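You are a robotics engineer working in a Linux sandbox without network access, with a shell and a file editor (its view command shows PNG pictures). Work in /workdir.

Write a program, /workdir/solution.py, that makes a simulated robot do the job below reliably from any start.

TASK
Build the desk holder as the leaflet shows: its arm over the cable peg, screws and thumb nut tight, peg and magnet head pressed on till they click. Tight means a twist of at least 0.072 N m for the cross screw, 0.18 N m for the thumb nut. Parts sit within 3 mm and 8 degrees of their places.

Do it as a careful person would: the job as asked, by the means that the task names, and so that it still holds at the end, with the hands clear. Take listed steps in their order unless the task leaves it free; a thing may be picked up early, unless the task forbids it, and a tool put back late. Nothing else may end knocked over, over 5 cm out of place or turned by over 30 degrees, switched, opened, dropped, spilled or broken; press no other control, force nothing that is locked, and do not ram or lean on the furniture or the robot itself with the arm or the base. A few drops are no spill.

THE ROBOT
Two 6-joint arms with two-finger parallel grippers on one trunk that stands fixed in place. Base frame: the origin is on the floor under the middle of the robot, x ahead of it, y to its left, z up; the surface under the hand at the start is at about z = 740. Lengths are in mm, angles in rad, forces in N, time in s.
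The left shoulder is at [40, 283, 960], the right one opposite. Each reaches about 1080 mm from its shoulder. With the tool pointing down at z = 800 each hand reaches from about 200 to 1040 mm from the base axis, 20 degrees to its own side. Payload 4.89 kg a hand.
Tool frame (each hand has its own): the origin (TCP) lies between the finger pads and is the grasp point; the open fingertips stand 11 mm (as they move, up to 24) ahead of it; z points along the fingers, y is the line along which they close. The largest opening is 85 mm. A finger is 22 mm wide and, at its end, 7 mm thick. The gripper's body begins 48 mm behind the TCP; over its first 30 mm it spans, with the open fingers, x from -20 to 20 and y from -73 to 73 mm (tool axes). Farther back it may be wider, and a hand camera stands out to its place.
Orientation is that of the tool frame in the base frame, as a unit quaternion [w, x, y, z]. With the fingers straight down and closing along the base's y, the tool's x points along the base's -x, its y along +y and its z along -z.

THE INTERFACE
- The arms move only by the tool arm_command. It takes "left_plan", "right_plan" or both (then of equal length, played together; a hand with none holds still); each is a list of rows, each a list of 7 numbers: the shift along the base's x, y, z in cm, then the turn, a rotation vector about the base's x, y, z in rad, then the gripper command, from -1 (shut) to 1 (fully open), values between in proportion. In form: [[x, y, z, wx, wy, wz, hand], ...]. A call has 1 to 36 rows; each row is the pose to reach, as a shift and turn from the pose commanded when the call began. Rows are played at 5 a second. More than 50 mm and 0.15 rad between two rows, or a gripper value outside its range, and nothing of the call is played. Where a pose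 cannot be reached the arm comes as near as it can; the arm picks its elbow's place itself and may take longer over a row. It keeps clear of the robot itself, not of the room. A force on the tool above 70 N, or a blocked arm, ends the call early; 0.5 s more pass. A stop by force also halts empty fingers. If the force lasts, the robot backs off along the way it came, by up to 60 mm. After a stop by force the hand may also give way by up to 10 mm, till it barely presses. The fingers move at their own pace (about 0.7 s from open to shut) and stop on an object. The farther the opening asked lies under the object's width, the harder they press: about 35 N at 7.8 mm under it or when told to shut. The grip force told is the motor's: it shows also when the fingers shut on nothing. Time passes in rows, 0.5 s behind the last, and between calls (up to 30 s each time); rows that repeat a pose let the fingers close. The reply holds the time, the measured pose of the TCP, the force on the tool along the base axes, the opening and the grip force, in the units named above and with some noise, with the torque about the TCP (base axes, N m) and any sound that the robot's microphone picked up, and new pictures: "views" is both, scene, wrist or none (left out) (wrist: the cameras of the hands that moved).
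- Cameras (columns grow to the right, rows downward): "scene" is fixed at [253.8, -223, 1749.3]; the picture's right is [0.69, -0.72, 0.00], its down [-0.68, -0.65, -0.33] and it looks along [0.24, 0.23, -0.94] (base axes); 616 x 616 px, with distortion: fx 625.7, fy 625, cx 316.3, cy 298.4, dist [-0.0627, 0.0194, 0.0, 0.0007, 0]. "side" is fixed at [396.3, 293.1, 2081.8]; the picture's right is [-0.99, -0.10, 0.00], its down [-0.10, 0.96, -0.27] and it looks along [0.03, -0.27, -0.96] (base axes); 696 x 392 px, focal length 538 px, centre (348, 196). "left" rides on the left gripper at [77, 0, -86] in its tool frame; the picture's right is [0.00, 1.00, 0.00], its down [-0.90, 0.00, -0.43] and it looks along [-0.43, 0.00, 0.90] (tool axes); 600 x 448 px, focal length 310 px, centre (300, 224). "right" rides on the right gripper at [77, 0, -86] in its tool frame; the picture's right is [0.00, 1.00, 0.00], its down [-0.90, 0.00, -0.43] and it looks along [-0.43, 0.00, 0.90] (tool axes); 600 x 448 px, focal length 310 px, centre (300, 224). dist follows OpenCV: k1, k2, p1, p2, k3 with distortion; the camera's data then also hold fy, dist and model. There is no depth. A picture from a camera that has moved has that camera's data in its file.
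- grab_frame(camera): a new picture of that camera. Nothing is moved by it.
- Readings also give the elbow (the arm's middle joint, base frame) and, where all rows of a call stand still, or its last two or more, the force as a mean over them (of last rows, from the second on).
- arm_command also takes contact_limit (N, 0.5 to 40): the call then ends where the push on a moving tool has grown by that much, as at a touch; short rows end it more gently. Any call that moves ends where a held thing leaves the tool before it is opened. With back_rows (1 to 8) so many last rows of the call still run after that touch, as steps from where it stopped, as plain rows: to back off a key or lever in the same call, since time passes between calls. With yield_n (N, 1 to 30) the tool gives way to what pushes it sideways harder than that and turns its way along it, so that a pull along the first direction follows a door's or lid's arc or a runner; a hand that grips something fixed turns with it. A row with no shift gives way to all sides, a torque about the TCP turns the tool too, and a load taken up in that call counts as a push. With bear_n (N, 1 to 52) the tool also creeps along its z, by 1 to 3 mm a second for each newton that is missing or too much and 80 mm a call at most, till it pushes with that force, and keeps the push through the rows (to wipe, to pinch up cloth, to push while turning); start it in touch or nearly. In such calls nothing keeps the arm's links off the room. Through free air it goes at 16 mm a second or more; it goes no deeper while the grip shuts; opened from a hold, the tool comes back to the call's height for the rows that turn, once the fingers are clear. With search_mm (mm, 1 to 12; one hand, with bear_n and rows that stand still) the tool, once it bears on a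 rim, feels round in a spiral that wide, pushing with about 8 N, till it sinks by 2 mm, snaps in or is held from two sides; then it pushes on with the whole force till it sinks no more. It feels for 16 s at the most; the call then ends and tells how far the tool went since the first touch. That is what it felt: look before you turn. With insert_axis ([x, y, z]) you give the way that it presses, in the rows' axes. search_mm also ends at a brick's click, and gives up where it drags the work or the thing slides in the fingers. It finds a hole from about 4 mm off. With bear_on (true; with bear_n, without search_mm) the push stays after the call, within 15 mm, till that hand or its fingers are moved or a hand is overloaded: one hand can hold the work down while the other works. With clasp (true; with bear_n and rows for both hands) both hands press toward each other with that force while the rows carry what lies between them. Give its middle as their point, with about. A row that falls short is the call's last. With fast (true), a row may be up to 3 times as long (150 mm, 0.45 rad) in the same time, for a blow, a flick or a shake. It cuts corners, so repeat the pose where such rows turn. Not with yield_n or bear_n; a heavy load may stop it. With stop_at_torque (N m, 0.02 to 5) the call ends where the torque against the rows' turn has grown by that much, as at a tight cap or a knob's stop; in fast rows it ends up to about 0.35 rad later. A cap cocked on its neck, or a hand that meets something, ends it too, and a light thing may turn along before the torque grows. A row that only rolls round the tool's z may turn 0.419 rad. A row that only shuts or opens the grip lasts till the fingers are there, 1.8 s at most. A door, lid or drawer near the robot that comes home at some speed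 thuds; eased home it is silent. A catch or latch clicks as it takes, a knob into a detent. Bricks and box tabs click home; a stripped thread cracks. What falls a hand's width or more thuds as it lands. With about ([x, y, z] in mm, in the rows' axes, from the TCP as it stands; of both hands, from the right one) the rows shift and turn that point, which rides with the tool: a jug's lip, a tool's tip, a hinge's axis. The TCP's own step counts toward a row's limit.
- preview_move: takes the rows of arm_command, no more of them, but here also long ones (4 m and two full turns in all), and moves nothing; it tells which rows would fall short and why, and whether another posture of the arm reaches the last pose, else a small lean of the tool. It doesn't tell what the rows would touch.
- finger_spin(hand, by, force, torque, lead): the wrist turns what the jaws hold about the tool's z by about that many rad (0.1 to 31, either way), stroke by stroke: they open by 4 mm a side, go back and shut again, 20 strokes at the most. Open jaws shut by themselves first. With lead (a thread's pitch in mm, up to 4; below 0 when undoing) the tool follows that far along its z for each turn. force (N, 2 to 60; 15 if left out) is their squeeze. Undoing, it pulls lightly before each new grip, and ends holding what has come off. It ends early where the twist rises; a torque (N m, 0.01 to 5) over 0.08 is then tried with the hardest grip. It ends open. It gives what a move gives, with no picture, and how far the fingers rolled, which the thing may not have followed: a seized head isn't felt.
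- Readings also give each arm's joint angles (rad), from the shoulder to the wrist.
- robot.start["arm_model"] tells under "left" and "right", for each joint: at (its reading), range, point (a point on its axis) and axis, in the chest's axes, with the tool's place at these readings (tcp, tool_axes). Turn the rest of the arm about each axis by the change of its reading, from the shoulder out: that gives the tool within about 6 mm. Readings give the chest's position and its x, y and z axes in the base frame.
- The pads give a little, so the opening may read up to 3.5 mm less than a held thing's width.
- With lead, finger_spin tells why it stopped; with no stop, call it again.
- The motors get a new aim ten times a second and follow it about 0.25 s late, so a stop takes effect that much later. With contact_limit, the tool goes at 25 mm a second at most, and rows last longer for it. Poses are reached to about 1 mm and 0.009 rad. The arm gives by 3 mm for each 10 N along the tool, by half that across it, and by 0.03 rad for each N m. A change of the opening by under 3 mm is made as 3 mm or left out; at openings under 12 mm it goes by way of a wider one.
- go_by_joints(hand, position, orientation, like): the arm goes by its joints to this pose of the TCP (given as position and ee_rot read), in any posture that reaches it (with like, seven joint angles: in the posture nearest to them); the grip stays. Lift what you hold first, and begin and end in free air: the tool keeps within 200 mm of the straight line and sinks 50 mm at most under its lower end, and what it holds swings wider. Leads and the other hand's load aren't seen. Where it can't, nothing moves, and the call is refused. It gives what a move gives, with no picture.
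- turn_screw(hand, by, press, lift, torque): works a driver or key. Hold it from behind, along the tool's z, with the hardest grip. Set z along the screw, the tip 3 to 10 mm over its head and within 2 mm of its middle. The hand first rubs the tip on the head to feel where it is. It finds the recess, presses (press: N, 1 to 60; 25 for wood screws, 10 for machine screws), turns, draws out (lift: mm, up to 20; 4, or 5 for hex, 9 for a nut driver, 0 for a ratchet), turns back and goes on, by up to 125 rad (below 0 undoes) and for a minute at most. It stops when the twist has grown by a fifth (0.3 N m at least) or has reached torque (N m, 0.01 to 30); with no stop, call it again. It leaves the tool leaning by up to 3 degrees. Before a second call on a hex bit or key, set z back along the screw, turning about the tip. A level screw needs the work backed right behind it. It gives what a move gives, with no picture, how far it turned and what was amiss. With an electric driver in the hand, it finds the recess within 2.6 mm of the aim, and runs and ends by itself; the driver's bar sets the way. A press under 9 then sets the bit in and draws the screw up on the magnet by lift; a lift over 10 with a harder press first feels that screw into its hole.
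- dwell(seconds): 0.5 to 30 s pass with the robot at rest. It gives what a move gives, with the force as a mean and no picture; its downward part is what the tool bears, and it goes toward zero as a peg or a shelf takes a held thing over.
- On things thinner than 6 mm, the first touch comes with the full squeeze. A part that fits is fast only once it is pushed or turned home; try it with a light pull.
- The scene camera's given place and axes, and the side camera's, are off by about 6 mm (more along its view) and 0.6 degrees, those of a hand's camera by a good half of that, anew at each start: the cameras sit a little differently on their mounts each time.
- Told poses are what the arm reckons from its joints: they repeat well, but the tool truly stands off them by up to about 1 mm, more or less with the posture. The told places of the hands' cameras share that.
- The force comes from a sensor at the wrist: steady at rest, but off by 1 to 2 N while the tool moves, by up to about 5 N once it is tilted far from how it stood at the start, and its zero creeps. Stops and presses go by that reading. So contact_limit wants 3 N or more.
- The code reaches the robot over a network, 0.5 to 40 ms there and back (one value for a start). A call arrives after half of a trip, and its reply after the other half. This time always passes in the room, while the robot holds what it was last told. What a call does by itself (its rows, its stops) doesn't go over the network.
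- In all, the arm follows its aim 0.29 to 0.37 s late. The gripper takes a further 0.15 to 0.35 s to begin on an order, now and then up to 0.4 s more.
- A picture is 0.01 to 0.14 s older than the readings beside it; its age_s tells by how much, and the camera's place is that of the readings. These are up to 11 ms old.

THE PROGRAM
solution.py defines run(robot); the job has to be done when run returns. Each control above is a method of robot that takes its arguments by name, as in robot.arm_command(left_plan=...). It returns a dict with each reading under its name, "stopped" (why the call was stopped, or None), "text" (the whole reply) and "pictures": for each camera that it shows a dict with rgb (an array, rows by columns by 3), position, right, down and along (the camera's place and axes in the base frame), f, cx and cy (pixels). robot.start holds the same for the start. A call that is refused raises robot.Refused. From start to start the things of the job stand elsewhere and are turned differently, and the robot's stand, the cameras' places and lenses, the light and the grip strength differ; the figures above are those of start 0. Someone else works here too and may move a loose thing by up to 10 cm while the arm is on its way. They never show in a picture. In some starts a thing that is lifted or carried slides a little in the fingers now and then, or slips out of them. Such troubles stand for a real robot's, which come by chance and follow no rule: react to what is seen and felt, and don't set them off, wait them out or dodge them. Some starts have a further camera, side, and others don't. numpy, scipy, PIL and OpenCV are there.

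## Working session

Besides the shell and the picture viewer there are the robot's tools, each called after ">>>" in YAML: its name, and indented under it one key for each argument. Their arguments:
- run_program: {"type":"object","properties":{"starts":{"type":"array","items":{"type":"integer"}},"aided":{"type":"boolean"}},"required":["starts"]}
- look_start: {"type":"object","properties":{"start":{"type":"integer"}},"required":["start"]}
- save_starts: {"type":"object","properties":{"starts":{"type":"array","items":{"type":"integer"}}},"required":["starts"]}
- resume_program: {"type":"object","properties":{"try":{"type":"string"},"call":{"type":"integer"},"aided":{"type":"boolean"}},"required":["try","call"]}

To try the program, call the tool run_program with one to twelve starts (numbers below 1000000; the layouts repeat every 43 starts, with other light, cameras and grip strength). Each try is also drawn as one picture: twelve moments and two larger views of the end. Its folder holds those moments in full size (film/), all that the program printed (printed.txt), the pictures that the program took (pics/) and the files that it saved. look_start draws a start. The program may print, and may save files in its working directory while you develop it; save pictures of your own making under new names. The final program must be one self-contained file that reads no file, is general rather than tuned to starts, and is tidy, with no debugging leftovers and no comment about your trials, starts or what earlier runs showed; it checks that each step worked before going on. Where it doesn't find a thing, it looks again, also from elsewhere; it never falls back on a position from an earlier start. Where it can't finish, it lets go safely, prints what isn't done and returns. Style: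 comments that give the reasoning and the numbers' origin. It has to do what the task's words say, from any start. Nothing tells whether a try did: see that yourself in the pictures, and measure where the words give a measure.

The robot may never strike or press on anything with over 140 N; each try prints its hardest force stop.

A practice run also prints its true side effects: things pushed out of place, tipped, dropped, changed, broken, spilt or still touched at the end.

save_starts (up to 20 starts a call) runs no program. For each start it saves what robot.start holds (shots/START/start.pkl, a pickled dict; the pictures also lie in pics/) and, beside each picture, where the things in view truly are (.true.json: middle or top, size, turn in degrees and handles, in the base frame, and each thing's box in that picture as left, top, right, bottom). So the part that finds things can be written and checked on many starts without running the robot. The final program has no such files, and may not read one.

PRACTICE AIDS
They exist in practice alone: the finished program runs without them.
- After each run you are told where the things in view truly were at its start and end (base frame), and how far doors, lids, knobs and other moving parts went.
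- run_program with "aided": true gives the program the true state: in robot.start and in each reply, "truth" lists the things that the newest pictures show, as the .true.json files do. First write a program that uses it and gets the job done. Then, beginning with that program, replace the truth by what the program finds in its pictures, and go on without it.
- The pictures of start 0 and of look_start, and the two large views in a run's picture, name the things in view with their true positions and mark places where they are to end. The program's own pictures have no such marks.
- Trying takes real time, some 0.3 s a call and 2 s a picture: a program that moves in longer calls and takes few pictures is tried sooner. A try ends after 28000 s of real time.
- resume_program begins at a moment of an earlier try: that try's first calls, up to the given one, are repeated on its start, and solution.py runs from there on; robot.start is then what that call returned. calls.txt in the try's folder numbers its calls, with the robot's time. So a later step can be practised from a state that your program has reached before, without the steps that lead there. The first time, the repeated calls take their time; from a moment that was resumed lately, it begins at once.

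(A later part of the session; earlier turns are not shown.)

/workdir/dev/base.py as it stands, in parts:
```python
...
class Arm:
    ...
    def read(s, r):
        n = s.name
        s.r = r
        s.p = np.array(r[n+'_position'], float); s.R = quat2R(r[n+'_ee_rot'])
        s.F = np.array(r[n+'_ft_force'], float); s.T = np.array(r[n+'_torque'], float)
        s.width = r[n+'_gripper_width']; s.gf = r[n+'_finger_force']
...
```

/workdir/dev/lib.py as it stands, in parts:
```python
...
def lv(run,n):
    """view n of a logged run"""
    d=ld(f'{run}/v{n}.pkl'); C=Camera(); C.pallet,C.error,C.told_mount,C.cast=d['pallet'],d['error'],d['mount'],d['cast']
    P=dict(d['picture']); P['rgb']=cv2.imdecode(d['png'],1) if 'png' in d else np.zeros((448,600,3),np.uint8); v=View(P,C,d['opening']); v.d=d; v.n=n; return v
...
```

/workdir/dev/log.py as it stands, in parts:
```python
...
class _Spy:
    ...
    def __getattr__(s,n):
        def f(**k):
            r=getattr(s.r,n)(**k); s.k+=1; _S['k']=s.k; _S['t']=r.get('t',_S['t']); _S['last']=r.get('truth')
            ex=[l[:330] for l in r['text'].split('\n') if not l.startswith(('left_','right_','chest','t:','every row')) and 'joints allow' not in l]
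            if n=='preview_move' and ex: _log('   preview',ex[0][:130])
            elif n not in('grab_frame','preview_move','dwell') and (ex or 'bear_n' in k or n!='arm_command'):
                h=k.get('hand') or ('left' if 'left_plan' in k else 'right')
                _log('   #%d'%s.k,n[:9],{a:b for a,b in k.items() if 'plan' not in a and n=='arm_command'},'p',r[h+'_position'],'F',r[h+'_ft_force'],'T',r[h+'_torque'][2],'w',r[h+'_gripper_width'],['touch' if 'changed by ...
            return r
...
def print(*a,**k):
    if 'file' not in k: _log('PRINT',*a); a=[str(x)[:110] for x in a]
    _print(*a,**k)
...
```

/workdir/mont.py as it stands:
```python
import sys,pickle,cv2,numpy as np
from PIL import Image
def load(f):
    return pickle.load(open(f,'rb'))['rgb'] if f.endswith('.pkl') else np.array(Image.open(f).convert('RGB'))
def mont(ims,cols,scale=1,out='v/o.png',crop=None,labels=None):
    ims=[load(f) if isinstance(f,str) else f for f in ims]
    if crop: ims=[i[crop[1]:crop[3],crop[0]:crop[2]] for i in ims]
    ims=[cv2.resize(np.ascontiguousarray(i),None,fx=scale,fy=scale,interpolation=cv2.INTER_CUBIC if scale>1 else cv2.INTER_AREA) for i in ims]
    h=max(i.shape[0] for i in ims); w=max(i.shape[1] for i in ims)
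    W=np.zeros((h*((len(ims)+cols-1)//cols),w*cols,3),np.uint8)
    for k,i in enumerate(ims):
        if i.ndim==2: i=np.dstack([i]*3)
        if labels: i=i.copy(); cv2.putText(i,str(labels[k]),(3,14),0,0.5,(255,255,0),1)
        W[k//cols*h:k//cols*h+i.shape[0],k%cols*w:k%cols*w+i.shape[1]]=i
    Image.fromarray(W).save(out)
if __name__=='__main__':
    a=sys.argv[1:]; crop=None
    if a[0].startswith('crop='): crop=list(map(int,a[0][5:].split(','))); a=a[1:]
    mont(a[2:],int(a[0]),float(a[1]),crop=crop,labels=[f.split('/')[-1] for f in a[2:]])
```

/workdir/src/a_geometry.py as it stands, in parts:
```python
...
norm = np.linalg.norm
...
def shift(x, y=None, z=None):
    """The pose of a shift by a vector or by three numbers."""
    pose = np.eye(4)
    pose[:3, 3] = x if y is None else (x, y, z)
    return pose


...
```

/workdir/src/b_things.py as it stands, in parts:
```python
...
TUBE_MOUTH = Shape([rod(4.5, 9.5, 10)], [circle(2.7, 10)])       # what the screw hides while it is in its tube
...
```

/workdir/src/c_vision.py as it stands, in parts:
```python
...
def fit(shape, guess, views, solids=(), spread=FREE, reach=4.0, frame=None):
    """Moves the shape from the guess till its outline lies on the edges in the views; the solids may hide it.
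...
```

```bash
cd /workdir; python3 dev/cyc.py 'runs/033_*' | cut -c1-620
```

```text
## runs/033_start11
227: v31(27,74,8 t122 s.45 e1.4 T115) v34(27,75,8 t121 s.59 e1.2 T115) [0>0 w11.2 a8.5] w9.2 L0.7 v38(-87,70,4 t75 s.57 e0.3) v41(-87,70,4 t75 s.53 e0.3) [50>25 w9.2 a-8.5 F] w8.9 OK
354: - v46(-38,55,4 t75 s.58 e0.6) v49(-37,55,4 t75 s.48 e0.6) [50>25 w9.2 a8.5 F] w8.9 OK
416: v52(-57,66,7 t35 s.43 e2.1 T180) v55(-59,67,7 t180 s.63 e0.7 T180) [0>0 w8.4 a-0.0] w4.0 L0.1 v59(-80,70,7 t180 s.71 e0.4 T180) v62(-80,70,7 t180 s.60 e0.2 T180) <there is no way to grip scre> v64(-93,73,4 t75 s.51 e0.9) v67(-92,72,4 t75 s.55 e0.5) [50>25 w9.2 a-8.5 F] w8.9 OK
579: - v74(-46,21,4 t75 s.54 e0.5) v77(-46,22,4 t75 s.55 e0.6) [0>0 w14.8 a0.0] MISS4.0 v82(-43,20,4 t75 s.49 e0.7) v85(-43,20,4 t75 s.54 e0.6) [0>0 w15.2 a-0.0] MISS4.3 v90(-44,17,4 t75 s.53 e0.1) v93(-44,17,4 t75 s.50 e0.3) [0>0 w15.1 a0.0] w14.5 L-0.0 v97(-80,50,4 t75 s.57 e0.5) v100(-80,50,4 t75 s.52 e0.1) [50>25 w9.2 a-8.5 F] w8.9 L0.2 v106(-20,170,19 t0 s.66 e0.1) [25>25 w9.2 a0.0 F] w8.9 OK
863: - v111(-21,192,4 t75 s.52 e0.5) v114(-21,191,4 t75 s.58 e0.5) [0>0 w12.6 a-0.0] w8.9 L-0.5 v118(-62,130,3 t65 s.52 e1.6 T75) v121(-61,130,4 t75 s.51 e1.0) [20>56 w9.2 a8.5] w8.9 L1.6 v125(-20,170,19 t0 s.68 e0.7) [25>25 w9.2 a0.0 F] w8.9 OK
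1041: v128(-20,170,19 t0 s.68 e0.9) [25>26 w9.2 a0.0 F] w9.2 OK
1078: v131(-9,152,7 t0 s.65 e0.5) v134(-9,151,7 t0 s.63 e0.3) [26>25 w9.2 a-0.0 F] w9.2 OK
1128: v137(-3,158,4 t75 s.57 e0.6) v140(-3,159,4 t75 s.49 e0.9) [0>0 w9.2 a8.5] w9.2 L-0.2 v144(-58,129,4 t75 s.44 e0.7) v147(-59,130,4 t75 s.49 e0.5) [10>65 w9.2 a5.0] w8.9 L0.4 v151(-20,170,19 t0 s.69 e0.0) [25>25 w9.2 a-0.0 F] w8.9 L-0.1 <there is no room for hand> <there is no room for hand> <there is no room for hand> <there is no room for hand> <there is no room for hand> <there is no room for hand> <there is no room for hand> <there is no room for hand> <there is no room for hand> <there is no room for hand> <there is no room for hand> <there is no room for hand> <there is no room for hand> <there is no ro
## runs/033_start13
581: v65(64,30,15 t4 s.44 e0.4) v68(65,30,16 t3 s.44 e1.0) [28>25 w9.2 a5.0 F] w8.8 OK
638: v71(64,30,16 t10 s.39 e0.9 T0) v74(66,31,17 t24 s.42 e3.0 T0) [16>26 w9.2 a-0.0 F] MISS0.0 <out of reach> v77(65,29,15 t1 s.39 e0.5) v80(65,30,15 t3 s.45 e1.0) [22>25 w9.2 a5.0 F] w8.8 OK
743: v83(66,28,14 t19 s.45 e1.5 T0) v86(65,30,15 t2 s.35 e0.8) [36>35 w9.2 a-8.5 F] w8.8 OK
800: v93(-20,170,19 t0 s.49 e0.1) [25>25 w9.2 a-0.0 F] w8.8 OK
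849: v96(0,106,5 t112 s.44 e2.7) v99(1,105,4 t75 s.41 e0.8) [10>65 w9.2 a5.0] w9.2 L0.4 v103(-20,170,19 t0 s.58 e0.1) [25>25 w9.2 a-0.0 F] w8.8 OK
942: v106(-20,172,26 t163 s.37 e130.9 T75) - <there is no way to grip scre> v111(-21,171,27 t163 s.37 e131.1 T75) - <there is no way to grip scre> v116(-20,171,27 t164 s.37 e131.0 T75) - <there is no way to grip scre> - v123(108,162,4 t75 s.38 e1.1) v126(108,163,4 t75 s.46 e1.1) [50>25 w9.2 a-8.5 F] w8.8 OK
1166: v129(65,-28,14 t0 s.48 e1.6) v132(66,-29,16 t10 s.49 e0.7 T0) [17>25 w9.2 a-0.0 F] w8.8 OK
1229: <there is no room for hand> <there is no room for hand> <there is no room for hand> <there is no room for hand> <there is no room for hand> <there is no room for hand> <there is no room for hand> <there is no room for hand> <there is no room for hand> <there is no room for hand> <there is no room for hand> <there is no room for hand> <there is no room for hand> <there is no room for hand> STOP
## runs/033_start32
236: v31(26,78,4 t75 s.47 e1.9) v34(26,78,4 t75 s.46 e1.1) [0>0 w9.2 a5.0] w8.8 L0.2 v38(21,109,4 t75 s.42 e1.3) v41(20,110,4 t75 s.42 e1.0) [10>64 w9.2 a8.5] w8.8 L1.1 v45(-20,120,19 t0 s.60 e0.7) [26>25 w9.2 a-0.0 F] w8.8 OK
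413: v48(62,33,21 t0 s.41 e7.6) v51(64,30,16 t0 s.38 e1.4) [25>25 w9.2 a-5.0 F] w8.8 OK
467: v54(63,33,21 t0 s.44 e7.5) v57(64,29,16 t0 s.44 e1.3) [25>25 w9.2 a-5.0 F] w8.8 OK
521: v64(-20,170,19 t0 s.58 e0.2) [25>25 w9.2 a0.0 F] w8.8 OK
572: v67(-20,170,19 t0 s.63 e0.2) [26>25 w9.2 a0.0 F] w9.1 OK
606: v70(-23,172,25 t56 s.38 e0.6 T45) v73(-23,172,26 t45 s.43 e0.9) [20>25 w9.2 a-0.0 F] w8.8 OK
651: - v78(88,85,4 t75 s.48 e1.0) v81(88,85,4 t75 s.42 e1.0) [0>0 w15.2 a0.0] MISS4.0 v84(93,85,4 t75 s.40 e1.2) v87(93,84,4 t75 s.43 e1.0) [0>0 w15.0 a0.0] MISS4.0 v90(99,85,4 t75 s.40 e1.4) v93(99,85,4 t75 s.42 e1.1) [0>0 w15.0 a-0.0] w14.4 <held thing left tool> v96(111,117,4 t59 s.43 e3.7 T180) v99(113,115,6 t178 s.49 e0.9 T180) [0>0 w8.6 a0.0] w9.1 L5.2 v103(120,130,7 t180 s.64 e0.6 T180) v106(120,131,7 t180 s.57 e0.6 T180) <there is no way to grip scre> v108(107,132,4 t75 s.43 e1.1) v111(107,131,4 t75 s.51 e0.9) [10>65 w9.2 a5.0] w8.8 L0.8 v115(-20,170,19 t0 s.58 e1.0) [25>25 w9.2 a-0.0 F] w8.8 OK
1028: v118(-7,143,7 t0 s.63 e1.0) v121(-7,142,7 t0 s.61 e0.6) [25>25 w9.2 a-0.0 F] w8.8 L0.9
## runs/033_start33
297: v35(-5,115,4 t75 s.50 e0.8) v38(-6,115,4 t75 s.51 e0.2) [0>0 w9.2 a-0.0] w9.0 L-0.2 v42(-79,90,4 t75 s.51 e0.6) v45(-79,91,4 t75 s.53 e1.1) [40>35 w9.2 a-8.5] w9.0 L0.9 v49(-20,120,19 t0 s.67 e0.1) [25>26 w9.2 a-0.0 F] w9.0 OK
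458: v52(30,65,14 t0 s.54 e0.4) v55(30,65,14 t0 s.59 e0.4) [25>26 w9.2 a0.0 F] w9.0 OK
515: v58(16,80,4 t75 s.52 e1.1) v61(17,80,4 t75 s.49 e1.0) [0>0 w15.1 a5.0] MISS3.8 v64(14,82,4 t75 s.47 e1.1) v67(14,82,4 t75 s.50 e1.2) [0>0 w15.1 a0.0] w14.4 L-0.2 v71(-80,90,4 t75 s.51 e1.0) v74(-80,90,4 t75 s.54 e1.0) [50>25 w9.2 a-8.5 F] w9.0 OK
677: - v81(-45,85,4 t75 s.50 e1.3) v84(-45,86,4 t75 s.45 e0.7) [50>25 w9.2 a8.5 F] w9.0 L-1.5 v90(-20,170,19 t0 s.64 e1.4) [25>25 w9.2 a0.0 F] w9.3 OK
801: v93(-33,185,5 t15 s.38 e4.3 T75) v96(-32,190,4 t75 s.53 e0.9) [10>65 w9.2 a5.0] w9.0 L0.4 v100(-20,170,19 t0 s.66 e1.0) [25>26 w9.2 a0.0 F] w9.3 OK
910: v103(-14,164,4 t75 s.33 e6.1 T135) - [0>0 w9.2 a8.5] w9.0 L-0.2 v110(-53,130,7 t180 s.50 e1.1 T180) v113(-52,130,7 t180 s.43 e1.2 T180) <there is no way to grip scre> v115(-63,123,4 t75 s.48 e1.1) v118(-63,123,4 t75 s.48 e1.1) [10>65 w9.2 a5.0] w9.0 L0.1 v122(-20,170,19 t0 s.68 e0.2) [25>26 w9.2 a0.0 F] w9.0 OK
1116: v125(-13,172,4 t75 s.44 e0.4) v128(-13,172,4 t75 s.49 e0.4) [0>0 w14.8 a8.5] w9.6 L1.6 v132(-60,132,4 t75 s.45 e0.3) v135(-60,132,4 t75 s.37 e0.5) [30>45 w9.2 a-8.5] w9.0 L0.6 v139(-20,170,19 t0 s.68 e0.1) [25>26 w9.2 a0.0 F] w9.0 OK
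1280: - v144(6,126,4 t90 s.47 e0.9 T76) v147(4,126,4 t75 s.47 e0.8) [0>0 w13.1 a0.0] w9.3 L-0.6 v151(-61,131,4 t67 s.53 e0.7 T76) v154(-60,131,4 t75 s.43 e1.5) [50>25 w9.2 a-8.5 F] w9.0 L0.1
## runs/033_start34
219: - v29(-4,91,4 t75 s.44 e1.9) v32(-5,91,4 t75 s.42 e2.1) [50>25 w9.2 a-8.5 F] w8.8 OK
285: v35(-9,80,4 t75 s.38 e2.0) v38(-9,80,4 t75 s.43 e2.1) [20>55 w9.2 a8.5] w8.8 L0.7 v42(-20,120,19 t0 s.57 e1.3) [25>25 w9.2 a-0.0 F] w9.2 OK
389: v45(-32,109,7 t118 s.37 e3.9 T76) v48(-35,111,4 t75 s.39 e1.4) [10>64 w9.2 a5.0] w8.8 L10.5 L0.1 v56(-20,120,19 t0 s.57 e1.4) [25>25 w9.2 a-0.0 F] w8.8 OK
511: v61(20,93,3 t66 s.44 e1.7 T76) v64(20,90,4 t75 s.35 e1.6) [57>18 w9.2 a-8.5 F] w8.8 <held thing left tool> - v71(58,78,4 t66 s.44 e1.1 T76) v74(58,78,4 t75 s.38 e1.1) [0>0 w14.6 a-5.0] w9.2 L-0.3 v78(77,132,4 t75 s.41 e1.1) v81(77,133,4 t75 s.40 e0.7) [19>55 w9.2 a8.5] w8.8 L0.5 v85(-20,120,19 t0 s.51 e1.3) [25>25 w9.2 a-0.0 F] w8.8 L0.1 v91(-20,170,19 t0 s.56 e1.0) [25>25 w9.2 a0.0 F] w8.8 OK
805: v94(65,-29,15 t0 s.42 e0.7) v97(65,-29,16 t0 s.42 e1.6) [25>25 w9.2 a-5.0 F] <screw has already caught in > v100(64,-30,15 t10 s.41 e1.8 T0) v103(65,-29,16 t0 s.45 e1.4) [25>25 w9.2 a-5.0 F] <screw has already caught in > v106(64,-30,15 t16 s.43 e1.8 T0) v109(65,-29,16 t0 s.43 e0.7) [25>25 w9.2 a-5.0 F] <screw has already caught in > v112(64,-30,15 t13 s.43 e1.8 T0) v115(65,-30,16 t10 s.47 e1.5 T0) [29>35 w9.2 a-8.5 F] <screw has already caught in > v118(65,-30,15 t12 s.41 e1.7 T0) v121(65,-29,16 t0 s.45 e1.0) [25>25 w9.2 a-5.0 F] <screw has already caught in > v124(65,-30,17 t0 s.37 e2.2) v127(65,-29,16 t0 
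## runs/033_start38
214: <there is no room for hand> <there is no room for hand> <there is no room for hand> <there is no room for hand> <there is no room for hand> <there is no room for hand> <there is no room for hand> <there is no room for hand> <there is no room for hand> <there is no room for hand> <there is no room for hand> <there is no room for hand> <there is no room for hand> <there is no room for hand> STOP
```

```bash
cd /workdir; for s in 11 13 38; do echo "## $s"; grep -v -E "feel|home_in" runs/033_start$s/log.txt | cut -c1-200 | awk '{k=substr($0,7,30)} c[k]++<3 || !/PRINT|!!|preview/ {print}' | tail -16; done; grep -n -B8 -A4 "70 N\|force on the tool r\|above" runs/033_start33/log.txt | grep -v feel | cut -c1-260 | head -30
```

```text
## 11
 1242 pick [screw] -> None v148 (-63.8 124.3 2.1 t75.0 y-134.7) w8.9
 1258 check_hold v149 d [0.03 0.03 0.02] [-0.  0. -0.] fit(-20.1 169.8 35.5 t0.0 y-30.2) s0.53 m52
 1267    #970 arm_comma {'contact_limit': 4} p [483.9, 228.5, 779.8] F [-1.1, -0.6, 3.8] T -0.11 w 8.9 ['touch']
 1268    #971 arm_comma {'bear_n': 4, 'insert_axis': [0, 0, -1]} p [483.9, 228.5, 779.8] F [-1.0, -1.0, 6.3] T -0.15 w 8.9 []
 1268 lower [] -> 0.37 
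 1272 set_down [] -> None 
 1282 inspect [screw] -> mid(-20.0 170.0 19.0 t0.0 y-0.0) s0.69 v151 true(-20 170 19 t0)(65 30 15 t0)
 1282 plan [screw] -> plan left pick[-15 162 44 lean 22 12 spin -60] put[67 -38 42 lean 24 6 spin -75] open23 grip[ 0  0 12]/3.0 w9.2 a-0.0 final=1 v151
 1302 pick [screw] -> None v152 (-20.1 170.0 12.0 t0.0 y-60.0) w8.9
 1322 check_hold v153 d [0.   0.03 0.  ] [ 0. -0.  0.] fit(65.0 -28.8 28.0 t0.0 y-75.1) s0.49 m39
 1326 track [column [v153]] -> None [fit(39.7 0.4 0.0 t0.0 y-0.1) s0.89 m311 fit(64.9 0.2 9.0 t0.0 y-0.7) s0.72 m596]
 1330 lower [] -> -0.11 
 1333 PRINT Starting over with setting the second screw in: there is no room for the hand shut 8.9
 1333 PRINT Stopped at setting the second screw in: it failed each time.  Not done: setting the second screw in. shut 8.9
 1333 ===== taking the hand away #1021 cpu 224
 1339 end cpu 224
## 13
 1166 INJECT screw [65 -46 147 lean 25 -0 spin 90]
 1168 ===== drop screw2 #843 cpu 253
 1168 ===== fetch screw #843 cpu 253
 1176 inspect [screw] -> mid(64.7 -28.5 14.5 t0.0 y0.2) s0.48 v129 true(65 -29 16 t0)(65 29 16 t0)
 1191 inspect [screw] -> mid(65.7 -28.9 16.0 t9.7 y-16.3) s0.49 v132 true(65 -29 16 t0)(65 29 16 t0)
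 1191 plan [screw] -> plan right pick[68 -34 42 lean 14 9 spin -46] put[67 -37 42 lean 24 7 spin -75] open23 grip[ 0  0 12]/3.0 w9.2 a-0.0 final=1 v132
 1224 pick [screw] -> None v133 (67.1 -30.0 9.1 t9.7 y-46.7) w8.8
 1224 CYCLE screw 56 s
 1229 INJECT screw [68 -35 67 lean 16 8 spin -54]
 1230 ===== setting the second screw in #890 cpu 267
 1230 PRINT Starting over with setting the second screw in: there is no room for the hand shut 0.0
 1230 PRINT Starting over with setting the second screw in: there is no room for the hand shut 0.0
 1230 PRINT Starting over with setting the second screw in: there is no room for the hand shut 0.0
 1230 PRINT Stopped at setting the second screw in: it failed each time.  Not done: setting the second screw in. shut 0.0
 1230 ===== taking the hand away #904 cpu 269
 1236 end cpu 269
## 38
  178 measure [column] -> -0.59 [fit(65.4 0.2 8.4 t0.2 y0.0) s0.69 m765 fit(65.4 0.2 8.7 t0.2 y0.0) s0.69 m767] v22 true(65 1 73 t0)
  178 ===== drop screw #125 cpu 38
  178 ===== fetch screw #125 cpu 38
  184 inspect [screw] -> mid(-19.9 120.0 19.0 t0.0 y-0.0) s0.60 v24 true(-20 171 21 t0)(-20 121 21 t0)
  184 plan [screw] -> plan right pick[-11 120 44 lean 0 25 spin -0] put[68 38 42 lean -24 6 spin 75] open23 grip[ 0  0 12]/3.0 w9.2 a-0.0 final=1 v24
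  206 pick [screw] -> None v25 (-19.8 120.0 12.0 t0.0 y-0.0) w9.2
  206 CYCLE screw 29 s
  214 INJECT screw [54 52 87 lean -20 10 spin 62]
  216 ===== drop screw #153 cpu 45
  216 ===== fetch screw #153 cpu 45
  216 PRINT Starting over with fetch screw: there is no room for the hand shut 0.0
  216 PRINT Starting over with fetch screw: there is no room for the hand shut 0.0
  216 PRINT Starting over with fetch screw: there is no room for the hand shut 0.0
  216 PRINT Stopped at drop screw: it failed each time.  Not done: drop screw, drop screw, drop screw, setting the first screw in, drop screw2, drop screw2, drop screw2, drop screw2, setting the secon
  216 ===== taking the hand away #167 cpu 47
  222 end cpu 47
18-   99 track [base [v17]] -> None [fit(39.8 0.2 0.0 t0.0 y0.1) s0.84 m579]
19-  102    home_in err [-0.32 -0.08 -0.33] [-0.65 -3.11  0.44]
20-  104    #85 arm_comma {'contact_limit': 4} p [597.1, -30.7, 793.0] F [0.2, -0.4, 0.3] T 0.01 w 19.5 ['touch']
21-  105    #86 arm_comma {'bear_n': 4} p [597.0, -30.6, 793.0] F [1.0, -1.8, 4.2] T 0.01 w 19.5 []
22-  105 lower [] -> 5.77 
23-  113    #87 arm_comma {'bear_n': 22, 'search_mm': 4} p [595.7, -30.6, 790.2] F [0.6, -0.8, 0.8] T -0.01 w 19.5 ['the left tool went since the first touch: [-1.3, 0.0, -2.8]', 'stopped in row 8 (left hand): it sank and bears again, or is held from two sides
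24-  115    #88 arm_comma {'bear_n': 22} p [595.7, -30.6, 790.2] F [-4.9, 3.1, 22.0] T 0.01 w 19.5 []
25:  116    #89 arm_comma {'bear_n': 36} p [595.9, -30.5, 787.2] F [-0.1, -0.7, 2.2] T 0.0 w 19.5 ['heard: snap', 'stops so far: 1, the hardest at 70 N', 'stopped in row 2 (left hand): the force on the tool passed its limit at 70 N (the readings are from after
26:  117    #90 arm_comma {'bear_n': 36} p [596.2, -30.5, 786.9] F [-8.7, 3.8, 35.0] T 0.01 w 19.5 ['stops so far: 1, the hardest at 70 N']
27:  120    #91 arm_comma {} p [596.2, -30.5, 786.9] F [0.3, -0.3, 0.4] T 0.0 w 34.6 ['stops so far: 1, the hardest at 70 N']
28:  121    #92 arm_comma {} p [596.2, -30.5, 798.5] F [0.2, -0.3, -0.6] T -0.02 w 34.6 ['stops so far: 1, the hardest at 70 N']
29:  124    #95 arm_comma {'fast': True} p [596.8, -21.3, 865.7] F [0.7, -0.2, -0.4] T -0.06 w 34.6 ['stops so far: 1, the hardest at 70 N']
30:  126    #96 arm_comma {} p [596.8, -21.2, 865.6] F [0.8, -0.2, -0.2] T -0.07 w 85.1 ['stops so far: 1, the hardest at 70 N']
31:  130    #100 arm_comma {'fast': True} p [598.7, -30.6, 849.4] F [0.2, -0.4, -0.6] T 0.03 w 85.1 ['stops so far: 1, the hardest at 70 N']
32-  130 track [base [v18 v19]] -> None [fit(39.9 0.3 0.0 t0.0 y0.1) s0.73 m916]
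33-  130 measure [cable peg] -> 0.55 [fit(11.7 0.2 2.5 t0.2 y0.1) s0.73 m380 fit(12.0 0.2 2.6 t1.3 y0.1) s0.74 m390] v19 true(11 1 14 t0)
34-  130 ===== setting the column in its pocket #101 cpu 25
35:  134    #104 arm_comma {'fast': True} p [645.4, 94.0, 1006.7] F [0.3, -0.7, -0.8] T 0.03 w 85.1 ['stops so far: 1, the hardest at 70 N']
36:  137    #108 arm_comma {'fast': True} p [721.2, 122.4, 942.4] F [0.4, -0.4, -0.5] T -0.05 w 85.1 ['stops so far: 1, the hardest at 70 N']
37-  137 inspect [column] -> mid(136.3 124.2 63.0 t0.0 y59.4) s0.70 v21 true(136 124 63 t0)
38-  137 plan [column] -> plan left pick[136 124 101 lean -0 0 spin -91] put[65 0 110 lean 0 0 spin 30] open32 grip[ 0  0 92]/16.0 w18.0 a0.0 final=1 v21
39:  146    #112 arm_comma {} p [721.2, 122.4, 942.4] F [0.5, -0.2, -0.4] T -0.05 w 32.0 ['stops so far: 1, the hardest at 70 N']
40:  148    #114 arm_comma {'fast': True} p [720.7, 94.2, 916.2] F [0.3, 0.0, 0.1] T 0.0 w 32.0 ['stops so far: 1, the hardest at 70 N']
42:  154    #119 arm_comma {'contact_limit': 6} p [720.9, 94.6, 862.9] F [0.4, -0.1, 0.1] T 0.02 w 32.0 ['stops so far: 1, the hardest at 70 N']
43:  155    #120 arm_comma {'contact_limit': 6} p [720.1, 93.6, 858.4] F [-0.1, -0.1, 0.3] T 0.01 w 32.0 ['stops so far: 1, the hardest at 70 N']
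44:  156    #121 arm_comma {'contact_limit': 6} p [720.6, 94.0, 852.5] F [0.4, -0.1, 0.2] T 0.03 w 32.0 ['stops so far: 1, the hardest at 70 N']
45-  156    home_in err [-0.18  0.2  -0.39] [-0.43  2.24  4.83]
46:  158    #122 arm_comma {} p [720.6, 94.0, 852.6] F [0.3, -0.3, 0.5] T 0.02 w 17.6 ['stops so far: 1, the hardest at 70 N']
47:  160    #123 arm_comma {'contact_limit': 8} p [720.5, 94.0, 872.9] F [0.2, 0.1, -1.1] T -0.02 w 17.6 ['stops so far: 1, the hardest at 70 N']
48-  160 check_hold v23 d [0.63 0.   0.08] [-0.28  0.37 -0.1 ] fit(135.9 124.3 20.0 t0.2 y59.2) s0.65 m404
```

```bash
cd /workdir; grep -B8 -A3 "PRINT.*out of reach" runs/033_start13/log.txt | grep -v feel | cut -c1-330; grep -h "PRINT" runs/033_start*/log.txt | grep -v "screw" | cut -c1-200; cat > /tmp/t.py <<'E'
exec(open('/workdir/dev/lib.py').read())
import re
for R in sorted(glob.glob('runs/033_*')):
    out={0:[],1:[]}
    for m in re.finditer(r'inspect \[screw\].* v(\d+) true(.*)',open(R+'/log.txt').read()):
        n=int(m[1]); T=np.array([list(map(int,x)) for x in re.findall(r'\((-?\d+) (-?\d+) (-?\d+) t',m[2])])
        if len(T)<2: continue
        vs=[lv(R,n-1),lv(R,n)]
        for y in (120,170):
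            if norm(vs[1].eye-(-20,y,22))>200: continue
            f=fit(TUBE_MOUTH,shift(-20,y,12),vs,(),(.2,.2,0,0,0,0))
            out[int(norm(T-(-20,y,22),axis=1).min()<7)].append(int(100*f.share))
    print(R,'empty',sorted(out[0]),'full',sorted(out[1]))
E
python3 /tmp/t.py
```

```text
  640 ===== fetch screw #458 cpu 106
  647 inspect [screw] -> mid(63.7 30.2 15.8 t10.2 y-62.4) s0.39 v71 true(-20 170 19 t0)(64 30 15 t0)
  660 inspect [screw] -> mid(65.8 30.8 17.2 t23.8 y-59.1) s0.42 v74 true(-20 170 19 t0)(64 30 15 t0)
  660 plan [screw] -> plan left pick[60 33 43 lean -10 -12 spin 72] put[69 38 42 lean -22 13 spin 60] open23 grip[ 0  0 12]/3.0 w9.2 a-0.0 final=1 v74
  680    home_in err [-0.11  0.04  0.27] [-1.44  1.4   4.21]
  683 !! pick Retry the fingers missed the screw v75 
  683 PRINT Starting over with fetch screw: the fingers missed the screw shut 0.0
  687 PRINT Starting over with fetch screw: out of reach shut 0.0
  695 inspect [screw] -> mid(65.3 29.3 14.7 t0.8 y-0.2) s0.39 v77 true(-20 170 19 t0)(65 29 15 t0)
  706 inspect [screw] -> mid(64.9 29.9 15.4 t3.0 y-0.1) s0.45 v80 true(-20 170 19 t0)(65 29 15 t0)
  706 plan [screw] -> plan left pick[64 33 43 lean -21 -6 spin -75] put[63 34 44 lean -24 -6 spin -75] open23 grip[ 0  0 12]/3.0 w9.2 a5.0 final=1 v80
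   88 PRINT Starting over with pressing in the cable peg: stopped in row 6 (left hand): the held thing left the tool; the commanded pose is now the measured one shut 19.9
  238 PRINT Starting over with pressing in the cable peg: the cable peg is no longer where it was shut 19.5
  316 PRINT Starting over with pressing in the cable peg: the cable peg did not go home shut 19.5
 1112 PRINT The desk holder is built. shut 8.8
  170 PRINT Starting over with setting the column in its pocket: stopped in row 25 (left hand): the force on the tool changed by as much as was asked; the commanded pose now lies on the row's line, as
  182 PRINT Starting over with setting the column in its pocket: stopped in row 10 (left hand): the force on the tool changed by as much as was asked; the commanded pose now lies on the row's line, as
  187 PRINT Starting over with setting the column in its pocket: stopped in row 2 (left hand): the force on the tool changed by as much as was asked; the commanded pose now lies on the row's line, as 
  192 PRINT Starting over with setting the column in its pocket: stopped in row 2 (left hand): the force on the tool changed by as much as was asked; the commanded pose now lies on the row's line, as 
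 1442 PRINT The desk holder is built. shut 9.0
runs/033_start11 empty [0, 37, 40, 45, 49, 53, 55, 56, 57, 59, 60, 62, 66, 67, 68, 69, 69, 71, 71, 72, 72, 72, 73, 73, 73, 74, 74, 74, 76, 76, 77, 77, 78, 78, 78, 79, 80, 80, 81, 83, 84, 84] full [0, 0, 0, 16, 18, 22, 28, 30, 32, 36, 37, 38, 40, 41, 42, 46, 51, 52, 63]
runs/033_start13 empty [0, 55, 57, 58, 58, 58, 59, 59, 61, 68, 72, 73, 74, 74, 74, 76, 76, 76, 77, 77, 77, 80, 80, 81, 81, 81, 81, 81, 82] full [35, 42, 42, 43, 44, 46]
runs/033_start32 empty [0, 0, 0, 0, 0, 0, 0, 0, 29, 49, 57, 59, 59, 62, 63, 63, 65, 66, 66, 72, 72, 73, 76, 78, 78, 79, 80, 82, 82, 84, 85] full [13, 22, 30, 35, 36, 36, 38, 41, 43, 43, 43, 45, 53, 56, 63]
runs/033_start33 empty [52, 55, 58, 58, 59, 60, 64, 64, 65, 67, 67, 68, 69, 71, 71, 72, 72, 73, 73, 73, 74, 74, 75, 75, 75, 75, 76, 76, 76, 76, 77, 77, 77, 78, 78, 78, 79, 79, 79, 80, 80, 80, 80, 81, 81, 81, 81, 81, 82, 82, 85, 86] full [0, 29, 30, 33, 35, 38, 40, 42, 44, 45, 46, 48, 49, 50, 53, 55, 55]
runs/033_start34 empty [44, 44, 54, 58, 61, 65, 67, 70, 72, 72, 73, 76, 78, 79, 79, 82, 83] full [17, 20, 21, 22, 24, 24, 25, 26, 26, 26, 27, 31, 33, 33, 33, 34, 37, 40, 40, 41]
runs/033_start38 empty [] full [34, 38]
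```

```bash
cd /workdir; sed -i "s/if not l.startswith(('left_','right_','chest','t:','every row'))/if not l.startswith(('left_','right_','chest','t:','every row','stops so far'))/" dev/log.py; awk '$1>=158 && $1<=262' runs/033_start33/log.txt | grep -v "home_in\|feel" | sed "s/'stops so far: 1, the hardest at 70 N',\? \?//" | grep -v "\[\]$" | cut -c1-200; echo; awk '$1>=60 && $1<=400' runs/033_start13/log.txt | grep -v "home_in\|feel\|preview\|check_hold" | cut -c1-200 | head -60
```

```text
  160 check_hold v23 d [0.63 0.   0.08] [-0.28  0.37 -0.1 ] fit(135.9 124.3 20.0 t0.2 y59.2) s0.65 m404
  160 pick [column] -> None v23 (136.3 124.0 0.0 t0.0 y59.3) w17.6
  170    #126 arm_comma {'contact_limit': 9} p [649.9, -30.0, 901.8] F [0.2, -1.3, 4.4] T 0.02 w 5.8 ['touch']
  170 PRINT Starting over with setting the column in its pocket: stopped in row 25 (left hand): the force on the tool changed by as much as was asked; the commanded pose now lies on the row's line, as
  182    #131 arm_comma {'contact_limit': 9} p [703.7, 120.4, 890.8] F [0.7, 0.3, 0.8] T -0.01 w 5.8 ['touch']
  182 !! set_down Retry stopped in row 10 (left hand): the force on the tool changed by as much as was asked; the commanded pose now lies on the row's line, as far along as the tool got v23 
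  182 PRINT Starting over with setting the column in its pocket: stopped in row 10 (left hand): the force on the tool changed by as much as was asked; the commanded pose now lies on the row's line, as
  187    #136 arm_comma {'contact_limit': 9} p [704.3, 120.0, 890.3] F [0.5, -0.5, 0.1] T -0.02 w 5.8 ['touch']
  187 !! set_down Retry stopped in row 2 (left hand): the force on the tool changed by as much as was asked; the commanded pose now lies on the row's line, as far along as the tool got v23 
  187 PRINT Starting over with setting the column in its pocket: stopped in row 2 (left hand): the force on the tool changed by as much as was asked; the commanded pose now lies on the row's line, as 
  192    #141 arm_comma {'contact_limit': 9} p [704.0, 119.9, 890.2] F [0.0, 0.0, 0.8] T 0.01 w 5.8 ['touch']
  192 !! set_down Retry stopped in row 2 (left hand): the force on the tool changed by as much as was asked; the commanded pose now lies on the row's line, as far along as the tool got v23 
  192 PRINT Starting over with setting the column in its pocket: stopped in row 2 (left hand): the force on the tool changed by as much as was asked; the commanded pose now lies on the row's line, as 
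  195    #143 arm_comma {'contact_limit': 4} p [704.0, 119.8, 890.2] F [0.0, -0.1, 0.4] T 0.0 w 5.8 ['touch']
  206 inspect [column] -> mid(118.3 148.0 63.0 t0.0 y0.4) s0.64 v25 true(119 148 63 t0)
  206 plan [column] -> plan left pick[118 148 101 lean 0 0 spin -60] put[65 0 110 lean 0 0 spin -60] open32 grip[ 0  0 92]/16.0 w18.0 a0.0 final=1 v25
  228 check_hold v27 d [-0.15  0.18 -0.03] [-0.36  0.06 -0.08] fit(118.1 147.9 20.2 t0.4 y0.9) s0.67 m403
  228 pick [column] -> None v27 (118.3 147.7 0.0 t0.0 y0.6) w17.6
  240 check_hold v28 d [ 0.15 -0.22  0.1 ] [ 0.12  0.12 -0.04] fit(64.9 -0.2 25.8 t0.0 y0.1) s0.67 m404
  244 track [base [v28]] -> None [fit(39.4 0.1 0.0 t0.0 y0.0) s0.84 m395]
  249    #178 arm_comma {'contact_limit': 4} p [649.8, -30.1, 861.5] F [0.7, -0.3, 0.8] T 0.02 w 17.6 ['touch']
  251 lower [] -> -0.26 
  262 track [base [v29 v30]] -> None [fit(39.6 0.2 0.0 t0.0 y-0.2) s0.73 m642]
  262 measure [column] -> -0.53 [fit(64.9 0.0 8.5 t0.0 y-0.2) s0.76 m913 fit(64.9 -0.0 8.4 t0.0 y-0.3) s0.77 m916] v30 true(65 0 72 t0)
  262 ===== drop screw #190 cpu 47
  262 ===== fetch screw #190 cpu 47

   64 inspect [cable peg] -> mid(128.1 38.4 12.0 t0.0 y-0.1) s0.60 v15 true(128 39 13 t0)
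   64 plan [cable peg] -> plan left pick[128 38 33 lean -0 -0 spin -75] put[12 0 35 lean 0 0 spin -75] open34 grip[ 0  0 15]/7.0 w20.0 a-0.0 final=1 v15
   83 pick [cable peg] -> None v16 (128.0 38.6 0.0 t0.0 y-75.1) w19.9
   88    #78 arm_comma {'contact_limit': 9} p [597.7, 136.3, 829.2] F [0.3, -0.3, -0.1] T 0.02 w 0.0 ['stopped in row 6 (left hand): the held thing left the tool']
   88 PRINT Starting over with pressing in the cable peg: stopped in row 6 (left hand): the held thing left the tool; the commanded pose is now the measured one shut 19.9
   98 inspect [cable peg] -> None v18 true(32 20 22 t180)
   98 candidates [cable peg] -> [fit(32.6 20.4 33.0 t180.0 y180.0) s0.62 m374] v18
  106 inspect [cable peg] -> mid(32.4 19.9 21.0 t180.0 y180.0) s0.58 v20 true(32 20 22 t180)
  106 plan [cable peg] -> plan left pick[48 16 36 lean 12 43 spin -15] put[65 110 26 lean 0 -45 spin 0] open34 grip[ 0.  0. 14.]/1.2 w20.0 a0.0 final=0 v20
  129 pick [cable peg] -> None v21 (32.4 20.2 33.0 t180.0 y165.0) w19.9
  148    #119 arm_comma {'contact_limit': 4} p [598.6, 230.2, 778.0] F [1.4, -0.6, -0.6] T 0.14 w 19.9 ['touch']
  150    #120 arm_comma {'bear_n': 4, 'insert_axis': [0, 0, -1]} p [598.5, 230.2, 777.9] F [1.5, -0.2, 4.5] T 0.11 w 19.9 []
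  150 lower [] -> 1.13 
  153 set_down [] -> None 
  164 inspect [cable peg] -> mid(81.1 110.5 9.9 t90.0 y91.0) s0.57 v24 true(81 111 10 t90)
  164 plan [cable peg] -> plan left pick[100 111 29 lean -1 35 spin 1] put[-9 -246 31 lean 48 -28 spin 60] open34 grip[ 0  0 18]/1.5 w20.0 a-0.0 final=0 v24
  189 pick [cable peg] -> None v25 (69.1 110.4 9.9 t90.0 y-86.6) w19.5
  216    #155 arm_comma {'contact_limit': 4} p [525.8, -126.7, 783.8] F [0.0, -1.1, 0.3] T 0.14 w 19.5 ['touch']
  218    #156 arm_comma {'bear_n': 4, 'insert_axis': [0, 0, -1]} p [525.8, -126.9, 783.7] F [-0.3, -0.6, 2.6] T 0.14 w 19.5 []
  218 lower [] -> 0.48 
  222 set_down [] -> None 
  230 inspect [cable peg] -> mid(0.1 -230.1 12.0 t0.0 y0.1) s0.55 v28 true(-0 -230 12 t0)
  230 plan [cable peg] -> plan left pick[0 -230 33 lean 0 0 spin -60] put[12 0 35 lean 0 0 spin -60] open34 grip[ 0  0 15]/7.0 w20.0 a-0.0 final=1 v28
  238 !! pick Retry the cable peg is no longer where it was v29 
  238 PRINT Starting over with pressing in the cable peg: the cable peg is no longer where it was shut 19.5
  246 inspect [cable peg] -> None v31 true(59 -188 10 t90)
  246 candidates [cable peg] -> [fit(49.8 -195.1 9.9 t90.0 y38.3) s0.62 m268] v31
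  256 inspect [cable peg] -> mid(58.7 -187.4 9.9 t90.0 y38.1) s0.55 v33 true(59 -188 10 t90)
  256 plan [cable peg] -> plan left pick[77 -174 26 lean -27 36 spin 37] put[-2 -8 36 lean 22 -39 spin 30] open34 grip[ 0  0 18]/1.5 w20.0 a0.0 final=1 v33
  277 pick [cable peg] -> None v34 (49.2 -194.9 9.9 t90.0 y38.1) w19.5
  292 track [base [v35]] -> None [fit(40.2 0.6 0.0 t0.0 y0.3) s0.69 m428]
  296    #213 arm_comma {'contact_limit': 4} p [533.2, 111.2, 796.8] F [1.2, -1.1, -0.5] T 0.12 w 19.5 ['touch']
  297    #214 arm_comma {'bear_n': 4, 'insert_axis': [0, 0, -1]} p [532.7, 111.4, 795.3] F [3.2, -2.1, 3.6] T 0.07 w 19.5 []
  297 lower [] -> 6.83 
  303    #215 arm_comma {'bear_n': 10, 'search_mm': 4, 'insert_axis': [0, 0, -1]} p [533.0, 110.5, 794.1] F [0.9, 0.1, 0.2] T 0.16 w 19.5 ['the left tool went since the first touch: [0.3, -0.8, -0.7]'
  304    #216 arm_comma {'bear_n': 10, 'insert_axis': [0, 0, -1]} p [532.7, 110.3, 793.8] F [0.6, 1.0, 9.2] T 0.21 w 19.5 []
  316 track [base [v36 v37]] -> None [fit(40.6 0.3 0.0 t0.0 y0.2) s0.77 m1038]
  316 measure [cable peg] -> inf [fit(12.6 0.2 -2.9 t0.0 y0.2) s0.05 m-105 fit(16.9 -0.3 -2.6 t0.2 y0.2) s0.07 m-92] v37 true(-26 -12 19 t180)
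  316 PRINT Starting over with pressing in the cable peg: the cable peg did not go home shut 19.5
  323 track [base [v38 v39]] -> None [fit(40.5 0.3 0.0 t0.0 y-0.0) s0.62 m732]
  323 measure [cable peg] -> inf [fit(12.5 0.3 -2.9 t0.0 y-0.0) s0.05 m-106 fit(16.9 -1.3 -2.8 t0.5 y-0.0) s0.08 m-90] v39 true(-26 -12 19 t180)
  329 inspect [cable peg] -> None v41 true(-26 -12 19 t180)
  329 candidates [cable peg] -> [fit(-25.9 -11.9 31.2 t180.0 y-179.9) s0.56 m300] v41
  339 inspect [cable peg] -> mid(-25.6 -11.5 19.2 t180.0 y170.0) s0.52 v43 true(-26 -12 19 t180)
  339 plan [cable peg] -> plan left pick[-39 -21 34 lean 26 -37 spin 35] put[88 123 26 lean -39 23 spin 60] open34 grip[ 0.  0. 14.]/1.2 w20.0 a-0.0 final=0 v43
  361 pick [cable peg] -> None v44 (-25.3 -11.5 31.2 t180.0 y-145.0) w19.9
  384    #274 arm_comma {'contact_limit': 4} p [622.7, 242.7, 778.1] F [0.8, 1.4, -0.5] T -0.02 w 19.5 ['touch']
  385    #275 arm_comma {'bear_n': 4, 'insert_axis': [0, 0, -1]} p [622.7, 242.8, 778.1] F [-0.4, 1.4, 5.6] T 0.0 w 19.5 []
  385 lower [] -> -0.64 
  389 set_down [] -> None 
```

```bash
cd /workdir; grep -h "short" runs/0*/log.txt | grep -v preview | cut -c1-420 | head -5; grep -h "out of reach" runs/0[23]*/log.txt | grep PRINT | wc -l; grep -h "PRINT Starting" runs/02[5-9]*/log.txt runs/03*/log.txt | sed 's/.*Starting over with //; s/ shut.*//; s/stopped in row [0-9]* (\w* hand): //; s/; the comm.*//' | sort | uniq -c | sort -rn | head -50
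```

```text
  207    #122 arm_comma {'fast': True} p [412.9, 324.8, 1118.1] F [-0.3, 0.0, 0.0] T 0.0 w 32.1 ['right hand out of reach, approached as far as the arm can: row 17 (row 17: joint 3 at its end (1 is at the shoulder); short by 11.0 mm and 0.017 rad)']
  207 !! pick Retry the hand fell short of its aim v28 
  207 PRINT Starting over with setting the column in its pocket: the hand fell short of its aim
  599 !! set_down Retry the hand fell short of its aim v49 
  599 PRINT Starting over with setting the first screw in: the hand fell short of its aim
1
     31 setting the second screw in: there is no room for the hand
     28 fetch screw: there is no room for the hand
     17 setting the arm on: there is no room to grip the arm
     15 fetch screw: the fingers missed the screw
     14 fetch screw: the screw has already caught in its seat
     12 setting the arm on: there is no room for the hand
     11 tightening the screws: the screwdriver slipped
     10 taking the hand away: the screwdriver slipped
     10 fetch screw: the force on the tool changed by as much as was asked
      9 tightening the screws: the screwdriver would not go in
      9 taking the hand away: the screwdriver would not go in
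      8 setting the first screw in: the fingers missed the screw
      7 sliding the foot cover on: there is no room to grip the foot cover
      7 setting the column in its pocket: the column has shifted in the fingers
      7 setting the arm on: injected
      7 pressing on the magnet head: the force on the tool changed by as much as was asked
      6 sliding the foot cover on: injected
      6 setting the first screw in: there is no room for the hand
      6 fetch screw: there is no way to grip the screw
      5 setting the first screw in: there is no room to grip the screw
      4 tightening the screws: the held thing left the tool
      4 sliding the foot cover on: there is no way for the hand
      4 setting the column in its pocket: the force on the tool changed by as much as was asked
      4 pressing in the cable peg: the cable peg did not go home
      3 tightening the screws: injected
      3 sliding the foot cover on: the foot cover is no longer where it was
      3 setting the washer on: injected
      3 setting the second screw in: the held thing left the tool
      3 setting the second screw in: injected
      3 setting the first screw in: the held thing left the tool
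      3 setting the first screw in: injected
      3 setting the column in its pocket: the held thing left the tool
      3 setting the column in its pocket: injected
      3 screwing the thumb nut tight: injected
      3 pressing in the cable peg: the held thing left the tool
      3 pressing in the cable peg: injected
      3 fetch screw: the held thing left the tool
      2 sliding the foot cover on: the foot cover has shifted in the fingers
      2 setting the washer on: the held thing left the tool
      2 pressing on the magnet head: the magnet head did not go home
      2 pressing on the magnet head: the held thing left the tool
      2 pressing on the magnet head: injected
      2 pressing in the cable peg: the cable peg is no longer where it was
      1 tightening the screws: the screwdriver is not in its holder
      1 tightening the screws: the screwdriver has swivelled in the fingers
      1 tightening the screws: the screwdriver has shifted in the fingers
      1 tightening the screws: the force on the tool passed its limit at 100 N (the readings are from after the stop)
      1 tightening the screws: the force on the tool changed by as much as was asked
      1 taking the hand away: the force on the tool changed by as much as was asked
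      1 sliding the foot cover on: the held thing left the tool
```

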